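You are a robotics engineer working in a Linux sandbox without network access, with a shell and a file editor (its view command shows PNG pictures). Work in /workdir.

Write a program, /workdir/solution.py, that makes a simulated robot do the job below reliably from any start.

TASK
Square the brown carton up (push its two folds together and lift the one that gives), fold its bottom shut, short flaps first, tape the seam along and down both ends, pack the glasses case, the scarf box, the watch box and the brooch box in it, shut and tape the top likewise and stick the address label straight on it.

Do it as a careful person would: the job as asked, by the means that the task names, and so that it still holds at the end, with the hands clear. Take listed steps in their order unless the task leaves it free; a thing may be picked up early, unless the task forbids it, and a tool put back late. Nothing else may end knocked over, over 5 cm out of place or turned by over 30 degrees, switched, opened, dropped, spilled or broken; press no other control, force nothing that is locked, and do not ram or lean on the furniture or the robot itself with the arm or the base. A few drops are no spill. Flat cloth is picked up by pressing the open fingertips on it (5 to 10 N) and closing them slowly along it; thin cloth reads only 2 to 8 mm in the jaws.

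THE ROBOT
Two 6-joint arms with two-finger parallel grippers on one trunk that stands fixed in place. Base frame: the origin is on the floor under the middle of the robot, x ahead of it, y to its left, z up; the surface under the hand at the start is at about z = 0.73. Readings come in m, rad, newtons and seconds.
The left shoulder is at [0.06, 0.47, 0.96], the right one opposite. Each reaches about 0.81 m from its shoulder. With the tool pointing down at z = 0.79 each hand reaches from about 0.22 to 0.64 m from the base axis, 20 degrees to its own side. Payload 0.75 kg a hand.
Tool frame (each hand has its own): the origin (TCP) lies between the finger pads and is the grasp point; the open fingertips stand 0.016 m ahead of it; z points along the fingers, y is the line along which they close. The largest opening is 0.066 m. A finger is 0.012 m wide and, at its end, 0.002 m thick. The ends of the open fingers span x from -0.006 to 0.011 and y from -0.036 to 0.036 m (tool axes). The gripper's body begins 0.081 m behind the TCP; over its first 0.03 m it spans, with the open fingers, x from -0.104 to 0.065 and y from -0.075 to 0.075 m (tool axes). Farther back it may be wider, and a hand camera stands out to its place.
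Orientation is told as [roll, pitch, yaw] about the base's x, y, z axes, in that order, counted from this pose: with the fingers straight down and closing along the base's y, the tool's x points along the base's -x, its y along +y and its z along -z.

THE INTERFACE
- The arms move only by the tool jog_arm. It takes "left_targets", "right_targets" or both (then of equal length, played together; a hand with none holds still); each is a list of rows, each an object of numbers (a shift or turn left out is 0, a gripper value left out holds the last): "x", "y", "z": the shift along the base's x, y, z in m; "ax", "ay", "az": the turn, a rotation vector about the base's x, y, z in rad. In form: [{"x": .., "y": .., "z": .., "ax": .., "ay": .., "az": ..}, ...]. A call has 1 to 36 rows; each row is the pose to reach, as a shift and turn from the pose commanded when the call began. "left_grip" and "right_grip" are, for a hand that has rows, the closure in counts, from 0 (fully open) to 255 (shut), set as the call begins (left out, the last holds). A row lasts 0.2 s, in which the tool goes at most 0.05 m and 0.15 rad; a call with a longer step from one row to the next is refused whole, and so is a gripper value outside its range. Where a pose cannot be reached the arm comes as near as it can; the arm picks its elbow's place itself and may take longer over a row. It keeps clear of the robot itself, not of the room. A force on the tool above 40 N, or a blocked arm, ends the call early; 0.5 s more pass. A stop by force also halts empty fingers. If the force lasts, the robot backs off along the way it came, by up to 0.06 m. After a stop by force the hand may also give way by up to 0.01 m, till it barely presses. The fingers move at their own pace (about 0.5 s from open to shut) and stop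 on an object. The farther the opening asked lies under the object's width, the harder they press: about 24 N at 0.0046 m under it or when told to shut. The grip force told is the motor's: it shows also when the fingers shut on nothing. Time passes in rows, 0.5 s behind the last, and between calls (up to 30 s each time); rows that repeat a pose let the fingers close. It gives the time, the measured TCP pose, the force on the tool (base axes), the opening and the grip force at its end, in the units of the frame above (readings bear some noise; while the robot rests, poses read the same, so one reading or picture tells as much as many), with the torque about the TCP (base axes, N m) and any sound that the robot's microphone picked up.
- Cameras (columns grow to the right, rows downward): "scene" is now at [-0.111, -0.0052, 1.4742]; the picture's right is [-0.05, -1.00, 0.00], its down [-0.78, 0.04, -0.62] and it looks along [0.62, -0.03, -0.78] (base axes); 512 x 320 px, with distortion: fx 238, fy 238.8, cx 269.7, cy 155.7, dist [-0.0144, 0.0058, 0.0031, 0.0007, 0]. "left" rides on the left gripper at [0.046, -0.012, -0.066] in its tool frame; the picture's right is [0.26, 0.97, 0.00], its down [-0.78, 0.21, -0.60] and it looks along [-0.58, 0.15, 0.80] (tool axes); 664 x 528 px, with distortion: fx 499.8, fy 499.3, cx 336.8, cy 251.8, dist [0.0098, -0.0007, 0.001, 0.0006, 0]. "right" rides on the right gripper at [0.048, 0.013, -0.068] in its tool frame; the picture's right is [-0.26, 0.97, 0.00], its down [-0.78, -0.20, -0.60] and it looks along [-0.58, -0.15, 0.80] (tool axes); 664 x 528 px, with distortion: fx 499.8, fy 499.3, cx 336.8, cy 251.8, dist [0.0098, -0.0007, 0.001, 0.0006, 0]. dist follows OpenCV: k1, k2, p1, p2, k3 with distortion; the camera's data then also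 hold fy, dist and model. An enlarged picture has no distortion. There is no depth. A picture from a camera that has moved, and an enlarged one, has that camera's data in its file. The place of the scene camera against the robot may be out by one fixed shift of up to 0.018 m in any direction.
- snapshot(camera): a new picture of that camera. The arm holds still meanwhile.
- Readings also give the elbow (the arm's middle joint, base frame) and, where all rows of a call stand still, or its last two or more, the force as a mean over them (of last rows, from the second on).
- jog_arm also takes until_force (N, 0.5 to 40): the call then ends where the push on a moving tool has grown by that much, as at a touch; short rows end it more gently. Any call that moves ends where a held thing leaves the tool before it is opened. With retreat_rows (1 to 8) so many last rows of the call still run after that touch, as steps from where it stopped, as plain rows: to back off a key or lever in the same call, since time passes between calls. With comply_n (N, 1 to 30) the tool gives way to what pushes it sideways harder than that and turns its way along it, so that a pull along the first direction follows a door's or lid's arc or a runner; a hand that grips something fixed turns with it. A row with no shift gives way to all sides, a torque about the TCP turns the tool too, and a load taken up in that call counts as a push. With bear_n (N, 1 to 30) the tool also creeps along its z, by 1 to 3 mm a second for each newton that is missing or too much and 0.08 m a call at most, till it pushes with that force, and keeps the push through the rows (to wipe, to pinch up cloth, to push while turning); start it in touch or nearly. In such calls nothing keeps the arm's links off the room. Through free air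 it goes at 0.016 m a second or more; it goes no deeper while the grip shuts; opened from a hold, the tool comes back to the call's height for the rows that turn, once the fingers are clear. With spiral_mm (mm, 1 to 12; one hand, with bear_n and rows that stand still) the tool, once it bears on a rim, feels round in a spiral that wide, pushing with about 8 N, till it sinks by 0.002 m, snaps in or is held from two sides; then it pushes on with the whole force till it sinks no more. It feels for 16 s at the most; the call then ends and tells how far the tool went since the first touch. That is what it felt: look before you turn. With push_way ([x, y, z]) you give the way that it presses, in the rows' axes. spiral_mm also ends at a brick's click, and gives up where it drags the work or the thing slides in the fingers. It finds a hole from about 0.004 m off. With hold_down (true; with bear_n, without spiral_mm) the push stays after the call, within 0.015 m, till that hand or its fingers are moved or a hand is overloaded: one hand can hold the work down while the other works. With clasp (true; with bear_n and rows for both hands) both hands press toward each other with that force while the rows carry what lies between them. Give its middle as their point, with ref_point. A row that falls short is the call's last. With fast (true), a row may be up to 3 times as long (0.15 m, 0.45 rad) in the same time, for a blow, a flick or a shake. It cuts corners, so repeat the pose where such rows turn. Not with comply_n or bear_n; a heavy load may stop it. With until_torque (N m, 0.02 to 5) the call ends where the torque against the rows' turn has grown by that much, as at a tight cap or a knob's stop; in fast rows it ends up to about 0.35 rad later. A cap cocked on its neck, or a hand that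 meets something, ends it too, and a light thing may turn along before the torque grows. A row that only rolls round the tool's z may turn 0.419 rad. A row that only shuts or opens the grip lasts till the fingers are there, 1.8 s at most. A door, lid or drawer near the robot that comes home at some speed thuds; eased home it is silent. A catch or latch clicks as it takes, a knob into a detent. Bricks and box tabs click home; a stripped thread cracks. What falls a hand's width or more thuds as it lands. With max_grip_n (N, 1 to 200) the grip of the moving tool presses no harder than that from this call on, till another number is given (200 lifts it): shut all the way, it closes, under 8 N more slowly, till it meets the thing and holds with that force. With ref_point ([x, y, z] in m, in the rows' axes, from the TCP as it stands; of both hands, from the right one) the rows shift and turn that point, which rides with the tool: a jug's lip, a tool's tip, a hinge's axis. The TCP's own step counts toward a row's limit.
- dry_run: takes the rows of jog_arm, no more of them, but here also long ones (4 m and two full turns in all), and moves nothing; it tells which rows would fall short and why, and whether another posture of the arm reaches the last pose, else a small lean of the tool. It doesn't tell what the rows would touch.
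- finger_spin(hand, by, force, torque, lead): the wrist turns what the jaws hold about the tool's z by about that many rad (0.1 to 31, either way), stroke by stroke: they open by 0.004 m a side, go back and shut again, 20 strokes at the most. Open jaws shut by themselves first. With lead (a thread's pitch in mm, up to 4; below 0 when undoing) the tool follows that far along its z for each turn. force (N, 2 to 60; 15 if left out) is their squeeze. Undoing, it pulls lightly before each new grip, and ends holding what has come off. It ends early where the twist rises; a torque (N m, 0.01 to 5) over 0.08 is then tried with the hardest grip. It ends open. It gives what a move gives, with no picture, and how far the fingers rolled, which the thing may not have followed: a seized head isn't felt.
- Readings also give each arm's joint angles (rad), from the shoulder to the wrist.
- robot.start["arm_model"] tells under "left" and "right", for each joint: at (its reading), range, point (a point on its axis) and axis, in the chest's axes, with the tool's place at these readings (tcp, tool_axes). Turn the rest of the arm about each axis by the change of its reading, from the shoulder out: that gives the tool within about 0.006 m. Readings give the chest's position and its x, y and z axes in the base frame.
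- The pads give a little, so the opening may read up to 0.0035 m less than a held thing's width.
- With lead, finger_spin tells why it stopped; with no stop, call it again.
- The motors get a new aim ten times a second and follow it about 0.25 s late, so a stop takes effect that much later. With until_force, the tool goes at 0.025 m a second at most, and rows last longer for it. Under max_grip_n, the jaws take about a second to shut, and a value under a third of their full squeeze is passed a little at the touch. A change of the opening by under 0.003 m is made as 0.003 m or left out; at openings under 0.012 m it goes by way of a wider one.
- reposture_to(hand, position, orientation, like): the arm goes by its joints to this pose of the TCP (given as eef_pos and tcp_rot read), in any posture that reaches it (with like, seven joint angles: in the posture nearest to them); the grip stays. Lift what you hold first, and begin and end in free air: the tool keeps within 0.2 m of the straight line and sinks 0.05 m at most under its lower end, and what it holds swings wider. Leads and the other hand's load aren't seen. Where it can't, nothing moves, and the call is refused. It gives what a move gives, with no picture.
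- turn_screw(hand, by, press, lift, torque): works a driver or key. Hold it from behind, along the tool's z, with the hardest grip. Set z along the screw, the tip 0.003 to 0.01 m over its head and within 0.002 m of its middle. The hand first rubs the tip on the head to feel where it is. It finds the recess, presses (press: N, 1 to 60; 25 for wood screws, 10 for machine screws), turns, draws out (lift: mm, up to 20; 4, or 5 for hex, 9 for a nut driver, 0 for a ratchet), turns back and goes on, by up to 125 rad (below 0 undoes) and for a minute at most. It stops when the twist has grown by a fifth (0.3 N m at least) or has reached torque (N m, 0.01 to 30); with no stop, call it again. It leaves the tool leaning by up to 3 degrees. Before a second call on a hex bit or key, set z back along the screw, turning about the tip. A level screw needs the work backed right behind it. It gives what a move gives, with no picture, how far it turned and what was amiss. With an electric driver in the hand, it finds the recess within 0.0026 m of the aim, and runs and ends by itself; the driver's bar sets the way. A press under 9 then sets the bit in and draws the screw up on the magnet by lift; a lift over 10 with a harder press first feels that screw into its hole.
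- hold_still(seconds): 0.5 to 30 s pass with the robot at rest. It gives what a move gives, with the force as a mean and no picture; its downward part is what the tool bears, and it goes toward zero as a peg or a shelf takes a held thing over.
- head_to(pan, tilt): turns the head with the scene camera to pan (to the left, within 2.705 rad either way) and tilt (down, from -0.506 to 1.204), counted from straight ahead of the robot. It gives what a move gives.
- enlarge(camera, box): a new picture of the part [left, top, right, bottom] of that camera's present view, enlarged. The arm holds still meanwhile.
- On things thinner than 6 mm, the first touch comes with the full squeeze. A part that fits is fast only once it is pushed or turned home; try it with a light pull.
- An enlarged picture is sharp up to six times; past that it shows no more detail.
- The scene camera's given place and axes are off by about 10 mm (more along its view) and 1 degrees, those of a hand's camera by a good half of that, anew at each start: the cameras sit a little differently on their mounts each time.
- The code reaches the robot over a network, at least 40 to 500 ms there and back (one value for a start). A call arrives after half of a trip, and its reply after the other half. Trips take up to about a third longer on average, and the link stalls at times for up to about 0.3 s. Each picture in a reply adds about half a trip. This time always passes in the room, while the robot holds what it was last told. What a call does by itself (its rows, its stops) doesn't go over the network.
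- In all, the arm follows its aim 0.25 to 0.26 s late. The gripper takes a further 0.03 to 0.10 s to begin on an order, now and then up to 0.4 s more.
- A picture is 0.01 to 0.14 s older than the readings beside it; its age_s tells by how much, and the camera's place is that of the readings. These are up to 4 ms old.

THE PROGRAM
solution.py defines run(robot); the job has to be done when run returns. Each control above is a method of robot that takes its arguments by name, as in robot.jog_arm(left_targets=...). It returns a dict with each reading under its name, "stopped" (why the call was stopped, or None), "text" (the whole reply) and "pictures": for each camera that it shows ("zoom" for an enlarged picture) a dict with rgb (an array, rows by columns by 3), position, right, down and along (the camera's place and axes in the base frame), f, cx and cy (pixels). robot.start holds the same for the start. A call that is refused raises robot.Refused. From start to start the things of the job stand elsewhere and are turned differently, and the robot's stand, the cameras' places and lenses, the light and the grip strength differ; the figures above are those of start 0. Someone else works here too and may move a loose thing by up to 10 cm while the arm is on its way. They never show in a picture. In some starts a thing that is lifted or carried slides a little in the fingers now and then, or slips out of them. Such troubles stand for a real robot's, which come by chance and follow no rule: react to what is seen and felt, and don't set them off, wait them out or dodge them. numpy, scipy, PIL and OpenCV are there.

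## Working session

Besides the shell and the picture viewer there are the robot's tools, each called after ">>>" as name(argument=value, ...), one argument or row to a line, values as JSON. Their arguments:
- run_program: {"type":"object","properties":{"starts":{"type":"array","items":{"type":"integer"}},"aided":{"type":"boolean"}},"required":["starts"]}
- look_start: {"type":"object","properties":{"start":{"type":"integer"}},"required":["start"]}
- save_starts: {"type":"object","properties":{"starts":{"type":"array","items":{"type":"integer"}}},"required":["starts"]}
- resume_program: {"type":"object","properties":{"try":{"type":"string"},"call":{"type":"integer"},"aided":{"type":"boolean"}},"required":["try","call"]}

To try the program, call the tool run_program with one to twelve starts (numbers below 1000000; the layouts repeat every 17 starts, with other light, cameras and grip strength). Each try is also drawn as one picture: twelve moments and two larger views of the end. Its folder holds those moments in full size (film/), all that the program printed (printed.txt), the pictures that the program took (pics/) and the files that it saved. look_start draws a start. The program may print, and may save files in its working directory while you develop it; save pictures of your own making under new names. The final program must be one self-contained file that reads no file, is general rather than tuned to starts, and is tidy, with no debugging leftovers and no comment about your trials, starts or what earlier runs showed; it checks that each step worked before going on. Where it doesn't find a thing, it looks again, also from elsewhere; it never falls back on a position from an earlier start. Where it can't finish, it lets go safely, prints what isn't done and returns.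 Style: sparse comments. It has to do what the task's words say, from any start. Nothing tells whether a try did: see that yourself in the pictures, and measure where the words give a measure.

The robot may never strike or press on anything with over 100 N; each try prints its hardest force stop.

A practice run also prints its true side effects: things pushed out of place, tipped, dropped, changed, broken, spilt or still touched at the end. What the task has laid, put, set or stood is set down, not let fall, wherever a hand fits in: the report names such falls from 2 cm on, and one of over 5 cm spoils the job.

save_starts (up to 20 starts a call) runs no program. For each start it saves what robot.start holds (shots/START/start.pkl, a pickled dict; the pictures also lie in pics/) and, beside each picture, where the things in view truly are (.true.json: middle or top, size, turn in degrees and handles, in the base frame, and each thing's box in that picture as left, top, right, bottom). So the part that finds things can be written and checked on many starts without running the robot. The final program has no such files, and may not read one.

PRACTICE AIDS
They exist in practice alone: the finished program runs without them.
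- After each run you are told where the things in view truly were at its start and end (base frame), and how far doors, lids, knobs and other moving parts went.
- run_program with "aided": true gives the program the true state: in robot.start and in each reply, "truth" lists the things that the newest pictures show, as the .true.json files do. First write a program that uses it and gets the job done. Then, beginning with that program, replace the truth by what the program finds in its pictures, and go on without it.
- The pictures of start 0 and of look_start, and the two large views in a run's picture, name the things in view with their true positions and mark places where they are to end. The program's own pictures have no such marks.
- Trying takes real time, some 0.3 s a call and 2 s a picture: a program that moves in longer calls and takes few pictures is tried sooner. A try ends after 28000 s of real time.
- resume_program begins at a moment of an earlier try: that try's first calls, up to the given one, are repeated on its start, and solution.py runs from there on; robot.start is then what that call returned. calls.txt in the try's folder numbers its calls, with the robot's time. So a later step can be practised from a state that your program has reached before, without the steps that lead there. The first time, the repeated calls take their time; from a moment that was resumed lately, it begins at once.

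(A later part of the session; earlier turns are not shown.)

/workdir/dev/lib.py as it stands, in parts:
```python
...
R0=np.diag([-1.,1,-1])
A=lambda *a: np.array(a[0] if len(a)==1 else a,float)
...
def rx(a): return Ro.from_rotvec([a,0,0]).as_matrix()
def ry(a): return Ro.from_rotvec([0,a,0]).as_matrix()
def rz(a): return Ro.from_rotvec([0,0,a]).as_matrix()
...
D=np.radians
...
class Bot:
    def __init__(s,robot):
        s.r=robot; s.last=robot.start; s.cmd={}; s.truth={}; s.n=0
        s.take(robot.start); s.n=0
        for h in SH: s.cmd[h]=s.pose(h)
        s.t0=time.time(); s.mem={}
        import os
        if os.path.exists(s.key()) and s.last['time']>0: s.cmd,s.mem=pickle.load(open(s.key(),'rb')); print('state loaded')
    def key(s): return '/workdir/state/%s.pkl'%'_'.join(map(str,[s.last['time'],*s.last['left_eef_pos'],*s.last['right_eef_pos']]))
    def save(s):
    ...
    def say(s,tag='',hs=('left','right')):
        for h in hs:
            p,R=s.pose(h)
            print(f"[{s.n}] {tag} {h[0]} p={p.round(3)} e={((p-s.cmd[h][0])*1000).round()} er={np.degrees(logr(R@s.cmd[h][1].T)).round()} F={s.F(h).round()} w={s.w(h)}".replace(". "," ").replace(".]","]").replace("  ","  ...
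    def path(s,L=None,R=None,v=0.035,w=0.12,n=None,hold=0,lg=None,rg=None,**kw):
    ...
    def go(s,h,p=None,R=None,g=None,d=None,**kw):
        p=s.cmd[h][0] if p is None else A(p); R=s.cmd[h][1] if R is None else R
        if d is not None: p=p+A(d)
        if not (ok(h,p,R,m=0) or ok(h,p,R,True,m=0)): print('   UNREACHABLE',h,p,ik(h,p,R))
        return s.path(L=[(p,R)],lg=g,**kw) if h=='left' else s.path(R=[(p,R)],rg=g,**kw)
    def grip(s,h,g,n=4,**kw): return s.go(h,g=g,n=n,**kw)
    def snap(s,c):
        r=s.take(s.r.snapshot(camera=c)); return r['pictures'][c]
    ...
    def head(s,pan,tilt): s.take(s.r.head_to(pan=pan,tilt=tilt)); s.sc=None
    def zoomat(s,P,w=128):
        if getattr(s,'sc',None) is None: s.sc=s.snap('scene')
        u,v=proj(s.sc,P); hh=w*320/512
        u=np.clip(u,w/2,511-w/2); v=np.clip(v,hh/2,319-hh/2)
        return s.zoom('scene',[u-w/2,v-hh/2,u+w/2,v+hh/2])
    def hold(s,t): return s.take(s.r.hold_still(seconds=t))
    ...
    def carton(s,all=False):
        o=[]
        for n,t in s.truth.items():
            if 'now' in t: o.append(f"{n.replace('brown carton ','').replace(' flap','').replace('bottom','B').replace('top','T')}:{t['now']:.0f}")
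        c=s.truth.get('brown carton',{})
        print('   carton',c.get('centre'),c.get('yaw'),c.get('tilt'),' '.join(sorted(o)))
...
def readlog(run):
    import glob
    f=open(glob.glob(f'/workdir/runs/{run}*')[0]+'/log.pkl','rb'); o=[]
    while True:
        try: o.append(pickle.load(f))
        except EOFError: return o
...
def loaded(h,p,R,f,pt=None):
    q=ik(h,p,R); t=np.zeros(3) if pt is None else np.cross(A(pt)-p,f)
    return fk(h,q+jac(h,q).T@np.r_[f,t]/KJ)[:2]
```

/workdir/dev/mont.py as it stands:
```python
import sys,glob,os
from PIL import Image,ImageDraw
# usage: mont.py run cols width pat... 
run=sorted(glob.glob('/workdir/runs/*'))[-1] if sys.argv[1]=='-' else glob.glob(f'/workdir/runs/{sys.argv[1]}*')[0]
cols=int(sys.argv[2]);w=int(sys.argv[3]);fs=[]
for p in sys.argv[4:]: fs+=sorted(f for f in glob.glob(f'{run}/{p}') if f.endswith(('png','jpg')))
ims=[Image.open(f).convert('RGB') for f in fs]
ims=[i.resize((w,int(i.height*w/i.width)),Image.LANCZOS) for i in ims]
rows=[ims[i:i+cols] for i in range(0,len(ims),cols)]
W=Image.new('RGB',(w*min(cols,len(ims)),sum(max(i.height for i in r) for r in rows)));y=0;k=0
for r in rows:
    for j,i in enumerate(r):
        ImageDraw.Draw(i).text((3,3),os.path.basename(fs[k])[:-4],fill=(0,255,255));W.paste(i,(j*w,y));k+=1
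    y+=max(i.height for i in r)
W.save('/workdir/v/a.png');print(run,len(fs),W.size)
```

>>> resume_program(
  try="runs/011_start1",
  call=14,
  aided=true,
)

```text
start 1: the program ran to its end; ended at 41 s after 19 calls; force stops 1, the hardest at 42 N; side effects: carton is still touched; carton left is still touched; picture: runs/012_start1/film.png
truly, at the start (base frame, m): brown carton middle [0.437, -0.145, 0.732], turned -90.0 degrees; glasses case middle [0.403, 0.105, 0.748], turned -89.0 degrees; brown carton inside top [0.392, -0.145, 0.818], turned -90.0 degrees; scarf box middle [0.487, 0.105, 0.745], turned -92.0 degrees; watch box middle [0.303, 0.233, 0.75], turned -132.0 degrees; brooch box middle [0.282, 0.145, 0.744], turned -100.0 degrees; address label middle [0.6, 0.115, 0.805], turned -90.0 degrees; brown carton back bottom flap middle [0.343, -0.315, 0.742], turned to 0.0 degrees (shut 90.0, open 0.0); brown carton back wall middle [0.437, -0.315, 0.742], turned to 178.0 degrees (shut 90.0, open 0.0); brown carton front bottom flap middle [0.343, -0.145, 0.732], turned to 0.0 degrees (shut 90.0, open 0.0); brown carton left bottom flap middle [0.347, -0.11, 0.739], turned to 0.0 degrees (shut 90.0, open 0.0); brown carton left wall middle [0.437, -0.11, 0.739], turned to 2.0 degrees (shut 90.0, open 0.0); brown carton back top flap middle [0.531, -0.315, 0.742], turned to 0.0 degrees (shut 90.0, open 0.0); brown carton front top flap middle [0.531, -0.145, 0.732], turned to 0.0 degrees (shut 90.0, open 0.0); brown carton left top flap middle [0.527, -0.11, 0.739], turned to 0.0 degrees (shut 90.0, open 0.0); red tape gun middle [0.451, -0.566, 0.759], turned 10.0 degrees
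truly, at the end (base frame, m): brown carton middle [0.438, -0.152, 0.732], turned -86.0 degrees; glasses case middle [0.402, 0.108, 0.748], turned -89.0 degrees; brown carton inside top [0.393, -0.155, 0.819], turned -86.0 degrees; scarf box middle [0.487, 0.105, 0.745], turned -92.0 degrees; watch box middle [0.303, 0.233, 0.75], turned -132.0 degrees; brooch box middle [0.282, 0.145, 0.744], turned -100.0 degrees; address label middle [0.6, 0.115, 0.805], turned -90.0 degrees; brown carton left wall middle [0.435, -0.117, 0.739], turned to 2.0 degrees (shut 90.0, open 0.0); brown carton left bottom flap middle [0.346, -0.123, 0.739], turned to 0.0 degrees (shut 90.0, open 0.0); brown carton back wall middle [0.449, -0.322, 0.742], turned to 178.0 degrees (shut 90.0, open 0.0); brown carton right bottom flap middle [0.362, -0.363, 0.735], turned to -0.0 degrees (shut 90.0, open 0.0); brown carton left top flap middle [0.525, -0.111, 0.739], turned to 0.0 degrees (shut 90.0, open 0.0); brown carton front bottom flap middle [0.344, -0.158, 0.732], turned to 0.2 degrees (shut 90.0, open 0.0); brown carton back bottom flap middle [0.355, -0.328, 0.741], turned to 0.1 degrees (shut 90.0, open 0.0); red tape gun middle [0.451, -0.566, 0.759], turned 10.0 degrees; brown carton front top flap middle [0.531, -0.146, 0.732], turned to 0.0 degrees (shut 90.0, open 0.0)
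truly, parts that move: brown carton back bottom flap turns from 90 (shut) to 0 (open) degrees: 0 at the start, 0 to 0.1 on the way, 0.1 at the end; brown carton back wall turns from 90 (shut) to 0 (open) degrees: 178 at the start, 175 to 178 on the way, 178 at the end; brown carton front bottom flap turns from 90 (shut) to 0 (open) degrees: 0 at the start, 0 to 0.2 on the way, 0.2 at the end; brown carton left bottom flap turns from 90 (shut) to 0 (open) degrees: 0 at the start, 0 to 0 on the way, 0 at the end; brown carton left wall turns from 90 (shut) to 0 (open) degrees: 2 at the start, 2 to 5 on the way, 2 at the end; brown carton back top flap turns from 90 (shut) to 0 (open) degrees: 0 at the start, 0 to 0.1 on the way, 0.1 at the end; brown carton front top flap turns from 90 (shut) to 0 (open) degrees: 0 at the start, 0 to 0 on the way, 0 at the end; brown carton left top flap turns from 90 (shut) to 0 (open) degrees: 0 at the start, 0 to 0 on the way, 0 at the end
t 42 N (the readings are from after the stop); the commanded pose is now the measured one
[1] 8 l p=[ 0.438 -0.012 0.748] e=[0 0 0] er=[0 0 0] F=[ 3 -3 1] w=0.0
[1] 8 r p=[ 0.436 -0.44  0.759] e=[0 0 0] er=[0 0 0] F=[ 0 -2 2] w=0.035
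   carton [0.445, -0.142, 0.733] -92.0 1 back B:0 back T:0 back wall:175 front B:0 front T:0 left B:0 left T:0 left wall:5
[2] 15 l p=[ 0.42 -0.026 0.748] e=[9 4 5] er=[-0 -0 1] F=[ 5 -3 4] w=0.0
[2] 15 r p=[ 0.428 -0.41  0.773] e=[ -6  0 -10] er=[-0 2 -0] F=[ 1 0 -2] w=0.035
   carton [0.438, -0.155, 0.732] -86.0 0 back B:0 back T:0 back wall:178 front B:0 front T:0 left B:0 left T:0 left wall:2
[3] 30 l p=[ 0.42 -0.025 0.748] e=[ 1 -5 8] er=[-1 -0 1] F=[-0 -2 6] w=0.0
[3] 30 r p=[ 0.429 -0.402 0.812] e=[ -6 -1 -11] er=[-0 2 -0] F=[-0 -1 -3] w=0.035
   carton [0.438, -0.154, 0.732] -86.0 0 back B:0 back T:0 back wall:178 front B:0 front T:0 left B:0 left T:0 left wall:2 right B:-0
[6] 45 l p=[ 0.42 -0.025 0.748] e=[-1 -8 9] er=[-1 -1 0] F=[ 5 -6 4] w=0.0
[6] 45 r p=[ 0.428 -0.378 0.846] e=[ -7 -1 -12] er=[-0 2 -0] F=[-2 0 -3] w=0.035
   carton [0.438, -0.154, 0.732] -86.0 0 back B:0 back T:0 back wall:178 front B:0 front T:0 left B:0 left T:0 left wall:2 right B:-0
[8] 60 l p=[ 0.419 -0.024 0.748] e=[ -4 -10 11] er=[-1 -1 -0] F=[ 4 -8 5] w=0.0
[8] 60 r p=[ 0.431 -0.346 0.873] e=[ -3 -1 -12] er=[-1 2 0] F=[ 0 0 -4] w=0.035
   carton [0.438, -0.153, 0.732] -86.0 0 back B:0 back T:0 back wall:178 front B:0 front T:0 left B:0 left T:0 left wall:2 right B:-0
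[10] 75 l p=[ 0.419 -0.024 0.748] e=[ -4 -10 11] er=[-1 -1 -0] F=[ 2 -5 5] w=0.0
[10] 75 r p=[ 0.431 -0.305 0.895] e=[-2 -1 -7] er=[-1 1 -0] F=[-3 -0 -2] w=0.035
   carton [0.438, -0.153, 0.732] -86.0 0 back B:0 back T:0 back wall:178 front B:0 front T:0 left B:0 left T:0 left wall:2 right B:-0
[12] 85 l p=[ 0.419 -0.024 0.748] e=[-4 -9 11] er=[-1 -1 -0] F=[ 3 -5 5] w=0.0
[12] 85 r p=[ 0.429 -0.274 0.904] e=[-4 0 -3] er=[-0 1 -0] F=[-4 -2 -1] w=0.035
   carton [0.438, -0.153, 0.732] -86.0 0 back B:0 back T:0 back wall:178 front B:0 front T:0 left B:0 left T:0 left wall:2 right B:-0
   carton [0.438, -0.153, 0.732] -86.0 0 back B:0 back T:0 back wall:178 front B:0 front T:0 left B:0 left T:0 left wall:2 right B:-0
   carton [0.438, -0.152, 0.732] -86.0 0 back B:0 back T:0 back wall:178 front B:0 front T:0 left B:0 left T:0 left wall:2 right B:-0
   carton [0.438, -0.152, 0.732] -86.0 0 back B:0 back T:0 back wall:178 front B:0 front T:0 left B:0 left T:0 left wall:2 right B:-0
```

```bash
cd /workdir; python3 dev/mont.py - 4 384  'pics/*zoom*'
```

```text
/workdir/runs/012_start1 8 (1536, 480)
```

View /workdir/v/a.png

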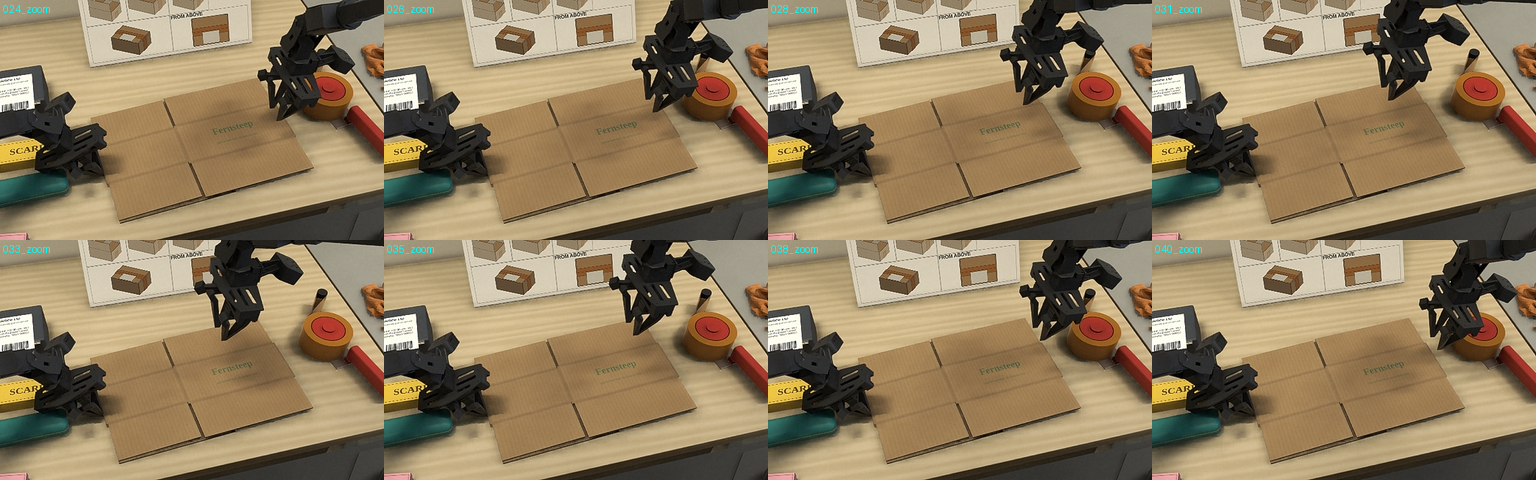

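```bash
cd /workdir; head -c 400 runs/012*/printed.txt; echo; sed -n 12,16p runs/011*/calls.txt; head -3 runs/012*/calls.txt; sed -n 13,17p runs/012*/calls.txt; ls -t state | sed -n 10,18p; ls runs/012*; ls -la runs/012*/.link* 2>/dev/null | head -5; cd dev; python3 -c "
from lib import *
for c,r in readlog('011')[-5:]: print(r['time'],r['left_eef_pos'],c['left'][0],c['right'][0])
for c,r in readlog('012')[:3]: print(r['time'],r['left_eef_pos'],c['left'][0],c['right'][0])"
```

```text
   >> stopped in row 3 (left hand): the force on the tool passed its limit at 42 N (the readings are from after the stop); the commanded pose is now the measured one
[1] 8 l p=[ 0.438 -0.012 0.748] e=[0 0 0] er=[0 0 0] F=[ 3 -3 1] w=0.0
[1] 8 r p=[ 0.436 -0.44  0.759] e=[0 0 0] er=[0 0 0] F=[ 0 -2 2] w=0.035
   carton [0.445, -0.142, 0.733] -92.0 1 back B:0 back T:0 back wall:175 front B:0 front T
12 19.0 s jog_arm
13 19.3 s enlarge
14 20.9 s jog_arm
15 21.3 s enlarge
16 22.9 s jog_arm
1 1.4 s head_to
2 5.1 s jog_arm
3 6.5 s jog_arm
13 19.3 s enlarge
14 20.9 s jog_arm
15 22.7 s jog_arm
16 24.3 s jog_arm
17 25.7 s jog_arm
22.7_0.438_-0.0119_0.748_0.4361_-0.4397_0.7586.pkl
27.3_0.4356_-0.0098_0.7477_0.4334_-0.4381_0.7603.pkl
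25.0_0.4341_-0.01_0.7478_0.4336_-0.4373_0.756.pkl
22.9_0.4334_-0.0101_0.7482_0.4322_-0.4378_0.7522.pkl
20.9_0.4331_-0.01_0.7479_0.4322_-0.4382_0.7508.pkl
19.0_0.4327_-0.0098_0.748_0.4323_-0.4384_0.7474.pkl
17.0_0.4315_-0.0089_0.7478_0.4335_-0.4376_0.7454.pkl
14.5_0.4285_-0.0072_0.7478_0.4334_-0.4359_0.7453.pkl
13.0_0.4307_-0.001_0.7528_0.4389_-0.4514_0.7454.pkl
calls.txt
film
film.png
log.pkl
pics
printed.txt
solution.py
19.0 [0.4327, -0.0098, 0.748] [ 0.4065 -0.0307  0.7411] [ 0.4357 -0.4152  0.754 ]
20.9 [0.4331, -0.01, 0.7479] [ 0.3984 -0.0398  0.7446] [ 0.4348 -0.406   0.7573]
22.9 [0.4334, -0.0101, 0.7482] [ 0.3902 -0.0488  0.748 ] [ 0.4338 -0.3967  0.7605]
25.0 [0.4341, -0.01, 0.7478] [ 0.3817 -0.0576  0.7515] [ 0.4326 -0.3874  0.7639]
27.3 [0.4356, -0.0098, 0.7477] [ 0.4356 -0.0098  0.7477] [ 0.4334 -0.4381  0.7603]
22.7 [0.438, -0.0119, 0.748] [ 0.438  -0.0119  0.748 ] [ 0.4361 -0.4397  0.7586]
24.3 [0.4201, -0.0256, 0.748] [ 0.4107 -0.03    0.7431] [ 0.4349 -0.4099  0.783 ]
25.7 [0.4199, -0.0253, 0.748] [ 0.4185 -0.0206  0.7397] [ 0.4349 -0.4012  0.8236]
```

```bash
cd /workdir; python3 - <<'E'
s=open('dev/lib.py').read()
old=s[s.index("        import os\n        if os.path.exists"):s.index("    def key(s)")]
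s=s.replace(old,"""        import os,glob
        if s.last['time']>0:
            me=A(s.last['time'],*s.last['left_eef_pos'],*s.last['right_eef_pos']); c=[]
            for f in glob.glob('/workdir/state/*.pkl'):
                k=A([float(x) for x in os.path.basename(f)[:-4].split('_')]); d=np.abs(k-me)
                if d[1:].max()<0.006 and -0.5<me[0]-k[0]<20: c.append((d[1:].max()*1000+d[0],f))
            if c: s.cmd,s.mem=pickle.load(open(min(c)[1],'rb')); print('state',me[0],round(min(c)[0],1))
            else: print('NO STATE',me)
""")
open('dev/lib.py','w').write(s)
E
```

```text
(no output)
```

>>> resume_program(
  try="runs/011_start1",
  call=14,
  aided=true,
)

```text
start 1: the program ran to its end; ended at 41 s after 19 calls; force stops 0; side effects: none; picture: runs/013_start1/film.png
truly, at the start (base frame, m): brown carton middle [0.437, -0.145, 0.732], turned -90.0 degrees; glasses case middle [0.403, 0.105, 0.748], turned -89.0 degrees; brown carton inside top [0.392, -0.145, 0.818], turned -90.0 degrees; scarf box middle [0.487, 0.105, 0.745], turned -92.0 degrees; watch box middle [0.303, 0.233, 0.75], turned -132.0 degrees; brooch box middle [0.282, 0.145, 0.744], turned -100.0 degrees; address label middle [0.6, 0.115, 0.805], turned -90.0 degrees; brown carton back bottom flap middle [0.343, -0.315, 0.742], turned to 0.0 degrees (shut 90.0, open 0.0); brown carton back wall middle [0.437, -0.315, 0.742], turned to 178.0 degrees (shut 90.0, open 0.0); brown carton front bottom flap middle [0.343, -0.145, 0.732], turned to 0.0 degrees (shut 90.0, open 0.0); brown carton left bottom flap middle [0.347, -0.11, 0.739], turned to 0.0 degrees (shut 90.0, open 0.0); brown carton left wall middle [0.437, -0.11, 0.739], turned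 to 2.0 degrees (shut 90.0, open 0.0); brown carton back top flap middle [0.531, -0.315, 0.742], turned to 0.0 degrees (shut 90.0, open 0.0); brown carton front top flap middle [0.531, -0.145, 0.732], turned to 0.0 degrees (shut 90.0, open 0.0); brown carton left top flap middle [0.527, -0.11, 0.739], turned to 0.0 degrees (shut 90.0, open 0.0); red tape gun middle [0.451, -0.566, 0.759], turned 10.0 degrees
truly, at the end (base frame, m): brown carton middle [0.442, -0.14, 0.732], turned -90.0 degrees; glasses case middle [0.402, 0.108, 0.748], turned -89.0 degrees; brown carton inside top [0.398, -0.14, 0.818], turned -90.0 degrees; scarf box middle [0.487, 0.105, 0.745], turned -92.0 degrees; watch box middle [0.303, 0.233, 0.75], turned -132.0 degrees; brooch box middle [0.282, 0.145, 0.744], turned -100.0 degrees; address label middle [0.6, 0.115, 0.805], turned -90.0 degrees; brown carton left wall middle [0.442, -0.092, 0.778], turned to 30.2 degrees (shut 90.0, open 0.0); brown carton left bottom flap middle [0.352, -0.093, 0.778], turned to 0.0 degrees (shut 90.0, open 0.0); brown carton left top flap middle [0.532, -0.092, 0.778], turned to 0.0 degrees (shut 90.0, open 0.0); brown carton right bottom flap middle [0.354, -0.335, 0.775], turned to -0.0 degrees (shut 90.0, open 0.0); brown carton back wall middle [0.443, -0.287, 0.821], turned to 149.8 degrees (shut 90.0, open 0.0); brown carton front bottom flap middle [0.349, -0.141, 0.732], turned to 0.1 degrees (shut 90.0, open 0.0); red tape gun middle [0.451, -0.566, 0.759], turned 10.0 degrees; brown carton back bottom flap middle [0.35, -0.287, 0.821], turned to 0.0 degrees (shut 90.0, open 0.0); brown carton back top flap middle [0.537, -0.286, 0.821], turned to 0.0 degrees (shut 90.0, open 0.0)
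truly, parts that move: brown carton back bottom flap turns from 90 (shut) to 0 (open) degrees: 0 at the start, 0 to 0 on the way, 0 at the end; brown carton back wall turns from 90 (shut) to 0 (open) degrees: 178 at the start, 83.9 to 178 on the way, 149.8 at the end; brown carton front bottom flap turns from 90 (shut) to 0 (open) degrees: 0 at the start, 0 to 0.1 on the way, 0.1 at the end; brown carton left bottom flap turns from 90 (shut) to 0 (open) degrees: 0 at the start, 0 to 0 on the way, 0 at the end; brown carton left wall turns from 90 (shut) to 0 (open) degrees: 2 at the start, 2 to 96.1 on the way, 30.2 at the end; brown carton back top flap turns from 90 (shut) to 0 (open) degrees: 0 at the start, 0 to 0 on the way, 0 at the end; brown carton front top flap turns from 90 (shut) to 0 (open) degrees: 0 at the start, 0 to 0.1 on the way, 0.1 at the end; brown carton left top flap turns from 90 (shut) to 0 (open) degrees: 0 at the start, 0 to 0 on the way, 0 at the end
1  0.748] e=[32 29 1] er=[ 1 -0 3] F=[ 1 14 6] w=0.0
[1] 8 r p=[ 0.432 -0.438 0.756] e=[ -2 -32 -7] er=[-1 1 -2] F=[ 2 -15 -4] w=0.035
   carton [0.442, -0.141, 0.732] -92.0 0 back B:0 back T:0 back wall:174 front B:0 left B:0 left T:0 left wall:6
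[2] 15 l p=[ 0.435 -0.01  0.748] e=[25 20 5] er=[0 0 3] F=[-4 14 7] w=0.0
[2] 15 r p=[ 0.43 -0.436 0.775] e=[ -5 -26 -8] er=[-1 1 -2] F=[ 0 -13 -3] w=0.035
   carton [0.442, -0.141, 0.732] -92.0 0 back B:0 back T:0 back wall:168 front B:0 left B:0 left T:0 left wall:12
[3] 30 l p=[ 0.435 -0.01  0.748] e=[17 11 8] er=[-0 -0 2] F=[-2 10 8] w=0.0
[3] 30 r p=[ 0.432 -0.423 0.816] e=[ -3 -22 -8] er=[-1 2 -2] F=[-1 -9 -0] w=0.035
   carton [0.442, -0.14, 0.732] -92.0 0 back B:0 back T:0 back wall:153 front B:0 left B:0 left T:0 left wall:27 right B:-0
[6] 45 l p=[ 0.437 -0.008 0.748] e=[16 10 9] er=[-0 -0 2] F=[-3 9 7] w=0.0
[6] 45 r p=[ 0.433 -0.398 0.853] e=[ -1 -21 -5] er=[-1 1 -2] F=[-1 -9 1] w=0.035
   carton [0.441, -0.14, 0.732] -92.0 0 back B:0 back T:0 back wall:138 front B:0 front T:0 left B:0 left T:0 left wall:42 right B:-0
[8] 60 l p=[ 0.437 -0.008 0.748] e=[14 7 10] er=[-1 -0 2] F=[-1 4 7] w=0.0
[8] 60 r p=[ 0.437 -0.365 0.884] e=[ 3 -20 -2] er=[-1 1 -2] F=[-2 -8 6] w=0.035
   carton [0.442, -0.14, 0.732] -92.0 0 back B:0 back T:0 back wall:122 front B:0 front T:0 left B:0 left T:0 left wall:58 right B:-0 right wall:58
[10] 75 l p=[ 0.437 -0.008 0.748] e=[14 7 10] er=[-0 -0 2] F=[-2 6 9] w=0.0
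[10] 75 r p=[ 0.434 -0.312 0.903] e=[ 1 -8 1] er=[-1 0 -1] F=[-3 -3 3] w=0.035
   carton [0.44, -0.141, 0.733] -92.0 0 back B:0 back T:0 back wall:102 front B:0 front T:0 left B:0 left T:0 left wall:78 right B:-0 right T:-0 right wall:78
[12] 85 l p=[ 0.437 -0.008 0.748] e=[14 7 11] er=[-0 -0 2] F=[-1 7 7] w=0.0
[12] 85 r p=[ 0.436 -0.293 0.908] e=[ 4 -18  1] er=[-1 0 -3] F=[-3 -8 2] w=0.035
   carton [0.442, -0.172, 0.732] -91.0 0 back B:0 back T:0 back wall:84 front B:0 front T:0 left B:0 left T:0 left wall:96 right B:-0 right T:-0 right wall:96
   carton [0.443, -0.14, 0.732] -89.0 0 back B:0 back T:0 back wall:110 front B:0 front T:0 left B:0 left T:0 left wall:70 right B:-0 right T:-0 right wall:70
   carton [0.442, -0.14, 0.732] -90.0 0 back B:0 back T:0 back wall:131 front B:0 front T:0 left B:0 left T:0 left wall:49 right B:-0 right T:-0 right wall:49
   carton [0.442, -0.14, 0.732] -90.0 0 back B:0 back T:0 back wall:150 front B:0 front T:0 left B:0 left T:0 left wall:30 right B:-0 right T:-0 right wall:49
```

```bash
cd /workdir; head -1 runs/013*/printed.txt; python3 dev/mont.py - 4 384  'pics/*zoom*'
```

```text
state 20.9 0.2
/workdir/runs/013_start1 8 (1536, 480)
```

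View /workdir/v/a.png

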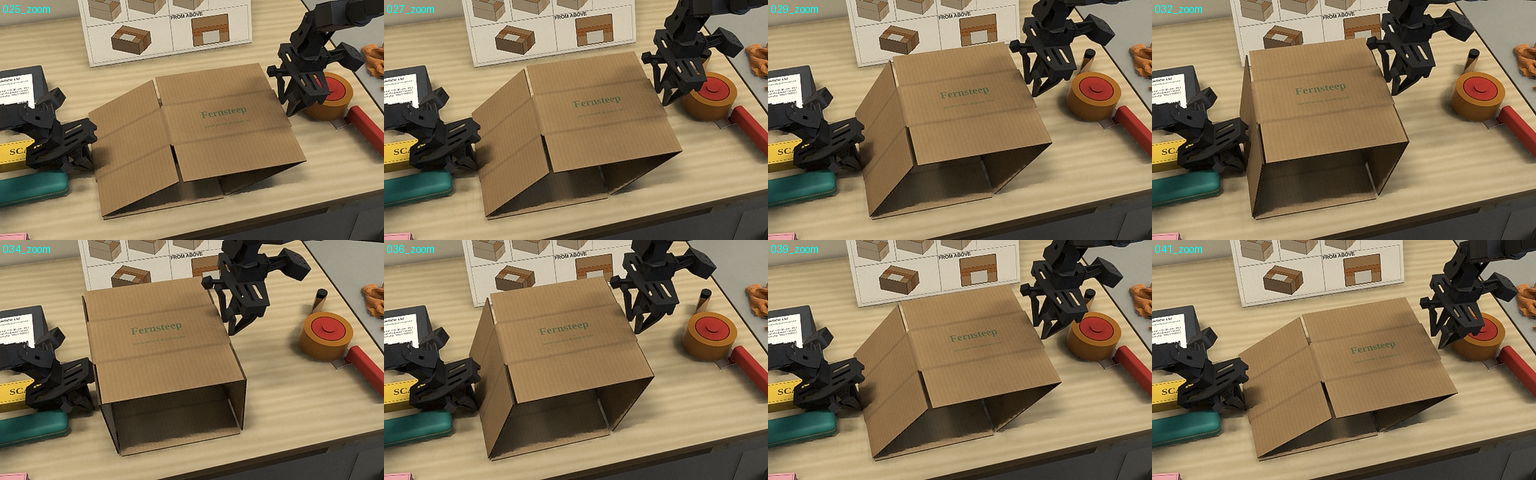

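```bash
cd /workdir; tail -12 runs/013*/calls.txt | tr '\n' ';'; cat > dev/step.py <<'E'
from lib import *
def run(robot):
    b=Bot(robot)
    x=0.437
    RR=rx(D(0))@rz(D(-90))@R0
    pr=A(x,-0.441,0.745)
    def arc(t): return pr+0.17*A(0,1-np.cos(D(t)),np.sin(D(t))-0.035)
    b.snap('scene'); b.carton()
    b.hold(30); b.hold(30); b.snap('scene'); b.carton()
    for t in [70,50,30,20]:
        b.go('right',arc(t)+A(0,-0.015,0.015),v=0.015); b.snap('scene'); b.carton()
    b.hold(30); b.snap('scene'); b.carton()
E
```

```text
22 29.4 s jog_arm;23 29.8 s enlarge;24 31.4 s jog_arm;25 31.8 s enlarge;26 33.2 s jog_arm;27 33.6 s enlarge;28 35.4 s jog_arm;29 35.8 s enlarge;30 37.6 s jog_arm;31 38.0 s enlarge;32 39.8 s jog_arm;33 40.2 s enlarge;
```

>>> resume_program(
  try="runs/013_start1",
  call=26,
  aided=true,
)

```text
start 1: the program ran to its end; ended at 136 s after 14 calls; force stops 0; side effects: none; picture: runs/014_start1/film.png
truly, at the start (base frame, m): brown carton middle [0.437, -0.145, 0.732], turned -90.0 degrees; glasses case middle [0.403, 0.105, 0.748], turned -89.0 degrees; brown carton inside top [0.392, -0.145, 0.818], turned -90.0 degrees; scarf box middle [0.487, 0.105, 0.745], turned -92.0 degrees; watch box middle [0.303, 0.233, 0.75], turned -132.0 degrees; brooch box middle [0.282, 0.145, 0.744], turned -100.0 degrees; address label middle [0.6, 0.115, 0.805], turned -90.0 degrees; brown carton back bottom flap middle [0.343, -0.315, 0.742], turned to 0.0 degrees (shut 90.0, open 0.0); brown carton back wall middle [0.437, -0.315, 0.742], turned to 178.0 degrees (shut 90.0, open 0.0); brown carton front bottom flap middle [0.343, -0.145, 0.732], turned to 0.0 degrees (shut 90.0, open 0.0); brown carton left bottom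 flap middle [0.347, -0.11, 0.739], turned to 0.0 degrees (shut 90.0, open 0.0); brown carton left wall middle [0.437, -0.11, 0.739], turned to 2.0 degrees (shut 90.0, open 0.0); brown carton back top flap middle [0.531, -0.315, 0.742], turned to 0.0 degrees (shut 90.0, open 0.0); brown carton front top flap middle [0.531, -0.145, 0.732], turned to 0.0 degrees (shut 90.0, open 0.0); brown carton left top flap middle [0.527, -0.11, 0.739], turned to 0.0 degrees (shut 90.0, open 0.0); red tape gun middle [0.451, -0.566, 0.759], turned 10.0 degrees
truly, at the end (base frame, m): brown carton middle [0.446, -0.154, 0.732], turned -89.0 degrees; glasses case middle [0.402, 0.108, 0.748], turned -89.0 degrees; brown carton inside top [0.402, -0.154, 0.818], turned -89.0 degrees; scarf box middle [0.487, 0.105, 0.745], turned -92.0 degrees; watch box middle [0.303, 0.233, 0.75], turned -132.0 degrees; brooch box middle [0.282, 0.145, 0.744], turned -100.0 degrees; address label middle [0.6, 0.115, 0.805], turned -90.0 degrees; brown carton left wall middle [0.445, -0.092, 0.796], turned to 45.7 degrees (shut 90.0, open 0.0); brown carton left bottom flap middle [0.355, -0.093, 0.796], turned to 0.0 degrees (shut 90.0, open 0.0); red tape gun middle [0.451, -0.566, 0.759], turned 10.0 degrees; brown carton right bottom flap middle [0.359, -0.336, 0.793], turned to -0.0 degrees (shut 90.0, open 0.0); brown carton left top flap middle [0.535, -0.09, 0.796], turned to 0.0 degrees (shut 90.0, open 0.0); brown carton front bottom flap middle [0.352, -0.155, 0.732], turned to 0.1 degrees (shut 90.0, open 0.0); brown carton back wall middle [0.448, -0.272, 0.857], turned to 134.3 degrees (shut 90.0, open 0.0); brown carton back bottom flap middle [0.354, -0.274, 0.857], turned to 0.0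 degrees (shut 90.0, open 0.0); brown carton back top flap middle [0.542, -0.27, 0.857], turned to 0.0 degrees (shut 90.0, open 0.0)
truly, parts that move: brown carton back bottom flap turns from 90 (shut) to 0 (open) degrees: 0 at the start, 0 to 0 on the way, 0 at the end; brown carton back wall turns from 90 (shut) to 0 (open) degrees: 178 at the start, 77.2 to 178 on the way, 134.3 at the end; brown carton front bottom flap turns from 90 (shut) to 0 (open) degrees: 0 at the start, 0 to 0.1 on the way, 0.1 at the end; brown carton left bottom flap turns from 90 (shut) to 0 (open) degrees: 0 at the start, 0 to 0 on the way, 0 at the end; brown carton left wall turns from 90 (shut) to 0 (open) degrees: 2 at the start, 2 to 102.8 on the way, 45.7 at the end; brown carton back top flap turns from 90 (shut) to 0 (open) degrees: 0 at the start, 0 to 0 on the way, 0 at the end; brown carton front top flap turns from 90 (shut) to 0 (open) degrees: 0 at the start, 0 to 0 on the way, 0 at the end; brown carton left top flap turns from 90 (shut) to 0 (open) degrees: 0 at the start, 0 to 0 on the way, 0 at the end
state 33.2 0.3
   carton [0.442, -0.173, 0.732] -91.0 0 back B:0 back T:0 back wall:84 front B:0 left B:0 left T:0 left wall:96 right B:-0
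   carton [0.444, -0.184, 0.734] -90.0 1 back B:0 back T:0 back wall:77 front B:0 left B:0 left T:0 left wall:103 right B:-0
   carton [0.446, -0.154, 0.732] -89.0 0 back B:0 back T:0 back wall:110 front B:0 left B:0 left T:0 left wall:70 right B:-0
   carton [0.446, -0.154, 0.732] -89.0 0 back B:0 back T:0 back wall:134 front B:0 left B:0 left T:0 left wall:46 right B:-0
   carton [0.446, -0.154, 0.732] -89.0 0 back B:0 back T:0 back wall:134 front B:0 left B:0 left T:0 left wall:46 right B:-0
   carton [0.446, -0.154, 0.732] -89.0 0 back B:0 back T:0 back wall:134 front B:0 left B:0 left T:0 left wall:46 right B:-0
   carton [0.446, -0.154, 0.732] -89.0 0 back B:0 back T:0 back wall:134 front B:0 left B:0 left T:0 left wall:46 right B:-0
```

```bash
cd /workdir
cat > dev/step.py <<'E'
from lib import *
def run(robot):
    b=Bot(robot)
    b.snap('scene'); b.carton()
    R1=rz(D(-90))@R0
    p,R=b.pose('right'); off=R1.T@A(0,0.012,0)
    x=0.437; B=A(x,-0.292,0.734)
    def pose(t,lean):
        R=rx(D(-lean))@R1; C=B+0.17*A(0,-np.cos(D(t)),np.sin(D(t)))+A(0,-0.0035,0.0035); return C-R@off,R,C
    def go(t,lean,f,**kw):
        p,R,C=pose(t,lean); b.path(R=[loaded('right',p,R,A(0,*f),C)],v=0.012,w=0.08,**kw); b.say(t,['right'])
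    go(96,25,(3,-8))
    b.go('left',d=(0,0.1,0.15)); b.go('left',d=(0,0.1,0.1)); b.zoomat((x,-0.2,0.82),220); b.carton()
    for t,l,f in [(110,30,(1,-8)),(125,35,(0,-6)),(140,40,(0,-5)),(150,40,(0,-4)),(125,35,(0,-3)),(100,30,(0,0)),(80,25,(0,3))]:
        go(t,l,f); b.zoomat((x,-0.2,0.82),220); b.carton()
E
```

```text
(no output)
```

>>> resume_program(
  try="runs/013_start1",
  call=26,
  aided=true,
)

```text
start 1: the program ran to its end; ended at 58 s after 20 calls; force stops 0; side effects: none; picture: runs/015_start1/film.png
truly, at the start (base frame, m): brown carton middle [0.437, -0.145, 0.732], turned -90.0 degrees; glasses case middle [0.403, 0.105, 0.748], turned -89.0 degrees; brown carton inside top [0.392, -0.145, 0.818], turned -90.0 degrees; scarf box middle [0.487, 0.105, 0.745], turned -92.0 degrees; watch box middle [0.303, 0.233, 0.75], turned -132.0 degrees; brooch box middle [0.282, 0.145, 0.744], turned -100.0 degrees; address label middle [0.6, 0.115, 0.805], turned -90.0 degrees; brown carton back bottom flap middle [0.343, -0.315, 0.742], turned to 0.0 degrees (shut 90.0, open 0.0); brown carton back wall middle [0.437, -0.315, 0.742], turned to 178.0 degrees (shut 90.0, open 0.0); brown carton front bottom flap middle [0.343, -0.145, 0.732], turned to 0.0 degrees (shut 90.0, open 0.0); brown carton left bottom flap middle [0.347, -0.11, 0.739], turned to 0.0 degrees (shut 90.0, open 0.0); brown carton left wall middle [0.437, -0.11, 0.739], turned to 2.0 degrees (shut 90.0, open 0.0); brown carton back top flap middle [0.531, -0.315, 0.742], turned to 0.0 degrees (shut 90.0, open 0.0); brown carton front top flap middle [0.531, -0.145, 0.732], turned to 0.0 degrees (shut 90.0, open 0.0); brown carton left top flap middle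 [0.527, -0.11, 0.739], turned to 0.0 degrees (shut 90.0, open 0.0); red tape gun middle [0.451, -0.566, 0.759], turned 10.0 degrees
truly, at the end (base frame, m): brown carton middle [0.438, -0.143, 0.732], turned -88.0 degrees; glasses case middle [0.4, 0.114, 0.748], turned -90.0 degrees; scarf box middle [0.487, 0.105, 0.745], turned -92.0 degrees; watch box middle [0.303, 0.233, 0.75], turned -132.0 degrees; brooch box middle [0.282, 0.145, 0.744], turned -100.0 degrees; address label middle [0.6, 0.115, 0.805], turned -90.0 degrees; brown carton right wall middle [0.441, -0.268, 0.819], turned to 88.2 degrees (shut 90.0, open 0.0); brown carton right bottom flap middle [0.351, -0.27, 0.818], turned to 0.0 degrees (shut 90.0, open 0.0); brown carton right top flap middle [0.531, -0.265, 0.818], turned to -0.0 degrees (shut 90.0, open 0.0); brown carton back wall middle [0.438, -0.148, 0.905], turned to 91.8 degrees (shut 90.0, open 0.0); brown carton back bottom flap middle [0.344, -0.151, 0.905], turned to 0.0 degrees (shut 90.0, open 0.0); brown carton back top flap middle [0.532, -0.146, 0.905], turned to 0.0 degrees (shut 90.0, open 0.0); brown carton left wall middle [0.435, -0.024, 0.819], turned to 88.2 degrees (shut 90.0, open 0.0); red tape gun middle [0.451, -0.566, 0.759], turned 10.0 degrees; brown carton front bottom flap middle [0.344, -0.146, 0.732], turned to 0.1 degrees (shut 90.0, open 0.0); phone bridge middle [0.517, 0.295, 0.747], turned -90.0 degrees
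truly, parts that move: brown carton back bottom flap turns from 90 (shut) to 0 (open) degrees: 0 at the start, 0 to 0 on the way, 0 at the end; brown carton back wall turns from 90 (shut) to 0 (open) degrees: 178 at the start, 45 to 178 on the way, 91.8 at the end; brown carton front bottom flap turns from 90 (shut) to 0 (open) degrees: 0 at the start, 0 to 0.1 on the way, 0.1 at the end; brown carton left bottom flap turns from 90 (shut) to 0 (open) degrees: 0 at the start, 0 to 0 on the way, -0 at the end; brown carton left wall turns from 90 (shut) to 0 (open) degrees: 2 at the start, 2 to 135 on the way, 88.2 at the end; brown carton back top flap turns from 90 (shut) to 0 (open) degrees: 0 at the start, 0 to 0 on the way, 0 at the end; brown carton front top flap turns from 90 (shut) to 0 (open) degrees: 0 at the start, 0 to 0.7 on the way, 0.7 at the end; brown carton left top flap turns from 90 (shut) to 0 (open) degrees: 0 at the start, 0 to 1.7 on the way, 1.3 at the end
state 33.2 0.3
   carton [0.442, -0.173, 0.732] -91.0 0 back B:0 back T:0 back wall:84 front B:0 left B:0 left T:0 left wall:96 right B:-0 right wall:96
[2] 96 r p=[ 0.438 -0.287 0.912] e=[ 9 -12 12] er=[-0 -2 -2] F=[-0 -6 14] w=0.0352
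   carton [0.437, -0.164, 0.732] -91.0 0 back B:0 back T:0 back wall:82 front B:0 left B:0 left T:0 left wall:98 right B:-0 right wall:98
[7] 110 r p=[ 0.43 -0.244 0.891] e=[-1 -3 -0] er=[-1 0 -0] F=[-4 -5 0] w=0.035
   carton [0.437, -0.159, 0.732] -91.0 0 back B:0 back T:0 back wall:70 front B:0 front T:0 left B:0 left T:0 left wall:110 right B:-0 right wall:110
[9] 125 r p=[ 0.432 -0.21  0.873] e=[-1 -4 -1] er=[-1 1 0] F=[-4 -5 1] w=0.035
   carton [0.437, -0.158, 0.732] -91.0 0 back B:0 back T:0 back wall:56 front B:0 front T:0 left B:0 left T:0 left wall:124 right B:-0 right T:-0 right wall:124
[11] 140 r p=[ 0.438 -0.178 0.852] e=[ 4 -5 6] er=[-1 -1 -1] F=[-7 -8 9] w=0.0346
   carton [0.441, -0.15, 0.732] -90.0 0 back B:0 back T:0 back wall:45 front B:0 front T:0 left B:0 left T:0 left wall:135 right B:-0 right T:-0 right wall:135
[13] 150 r p=[ 0.445 -0.167 0.846] e=[ 10 -10 23] er=[-0 -2 -3] F=[-12 -17 24] w=0.0344
   carton [0.447, -0.136, 0.732] -88.0 1 back B:0 back T:0 back wall:45 front B:0 front T:0 left B:-0 left T:2 left wall:135 right B:0 right T:-0 right wall:135
[15] 125 r p=[ 0.434 -0.207 0.868] e=[ -1 -0 -11] er=[-1 1 0] F=[ 5 6 -1] w=0.035
   carton [0.438, -0.143, 0.732] -88.0 0 back B:0 back T:0 back wall:57 front B:0 front T:1 left B:-0 left T:2 left wall:123 right B:0 right T:-0 right wall:123
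[17] 100 r p=[ 0.436 -0.275 0.904] e=[-1 2 -7] er=[-2 1 -0] F=[ 6 5 -1] w=0.035
   carton [0.438, -0.143, 0.732] -88.0 0 back B:0 back T:0 back wall:87 front B:0 front T:1 left B:-0 left T:1 left wall:93 right B:0 right T:-0 right wall:93
[19] 80 r p=[ 0.438 -0.336 0.908] e=[-0 1 -6] er=[-1 1 -0] F=[ 5 3 -2] w=0.035
   carton [0.438, -0.143, 0.732] -88.0 0 back B:0 back T:0 back wall:92 front B:0 front T:1 left B:-0 left T:1 left wall:88 right B:0 right T:-0 right wall:88
```

```bash
cd /workdir; python3 dev/mont.py - 4 384  'pics/*zoom*'
```

```text
/workdir/runs/015_start1 8 (1536, 480)
```

View /workdir/v/a.png

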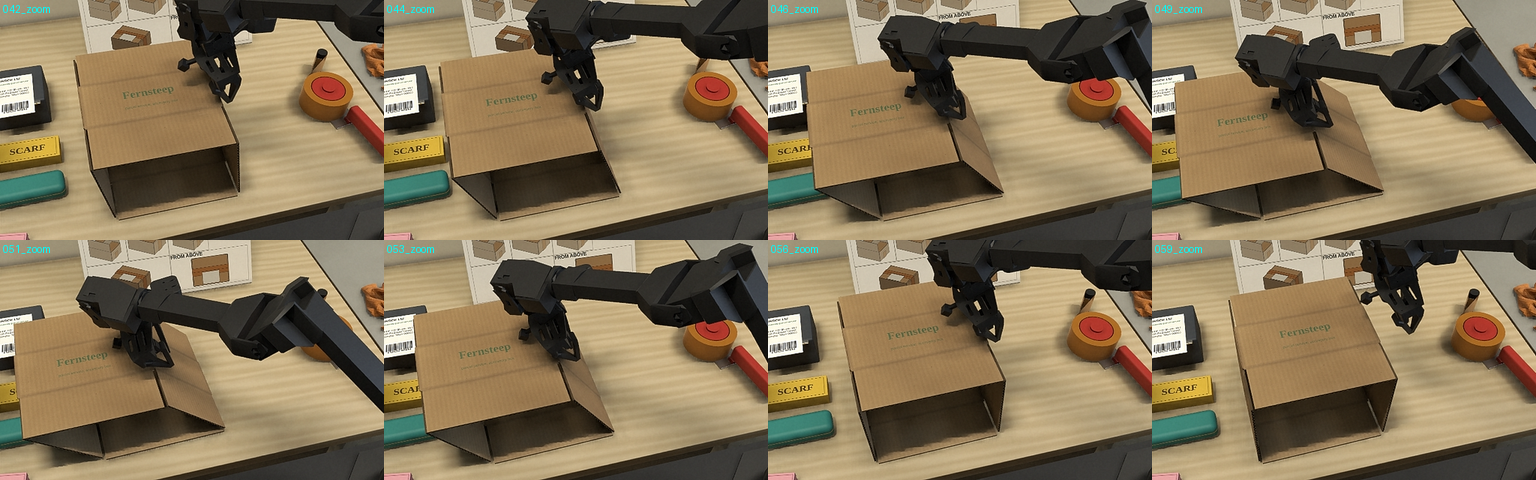

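```bash
cd /workdir
cat > dev/step.py <<'E'
from lib import *
def run(robot):
    b=Bot(robot)
    b.head(-0.45,0.8)
    yaw=D(10); u=A(np.cos(yaw),np.sin(yaw),0)
    H=A(0.362,-0.599,0.759); P=H+0.036*u
    R=rz(yaw)@R0
    b.path(L=[((0.3,0.2,1.05),R0)],R=[(P+A(0,0,0.12),R)],rg=40,lg=0)
    b.go('right',P+A(0,0,0.03),R); b.snap('right')
    b.go('right',d=(0,0,-0.05),until_force=6); b.say('touch',['right'])
    b.go('right',d=(0,0,0.003)); b.grip('right',255); b.say('grip',['right']); print(b.last['right_grip_force']); b.snap('right')
    def st():
        b.sc=None; b.zoomat(b.pose('right')[0]+A(0.05,0,0),170); g=b.truth['red tape gun']; p,M=b.pose('right')
        print('   gun',g['centre'],g['yaw'],g['tilt'],M.T@(A(g['centre'])-p),M.T@(A(g['handles'][0])-p))
    st()
    b.go('right',d=(0,0,0.1),v=0.015); b.say('lift',['right']); st()
    R=rx(D(90))@R0
    b.go('right',(0.36,-0.3,0.97),R,v=0.02); b.say('rolled',['right']); st(); b.snap('right')
    b.go('right',(0.36,-0.3,0.99),ry(D(60))@R,v=0.02); b.say('pitched',['right']); st(); b.snap('right')
E
```

```text
(no output)
```

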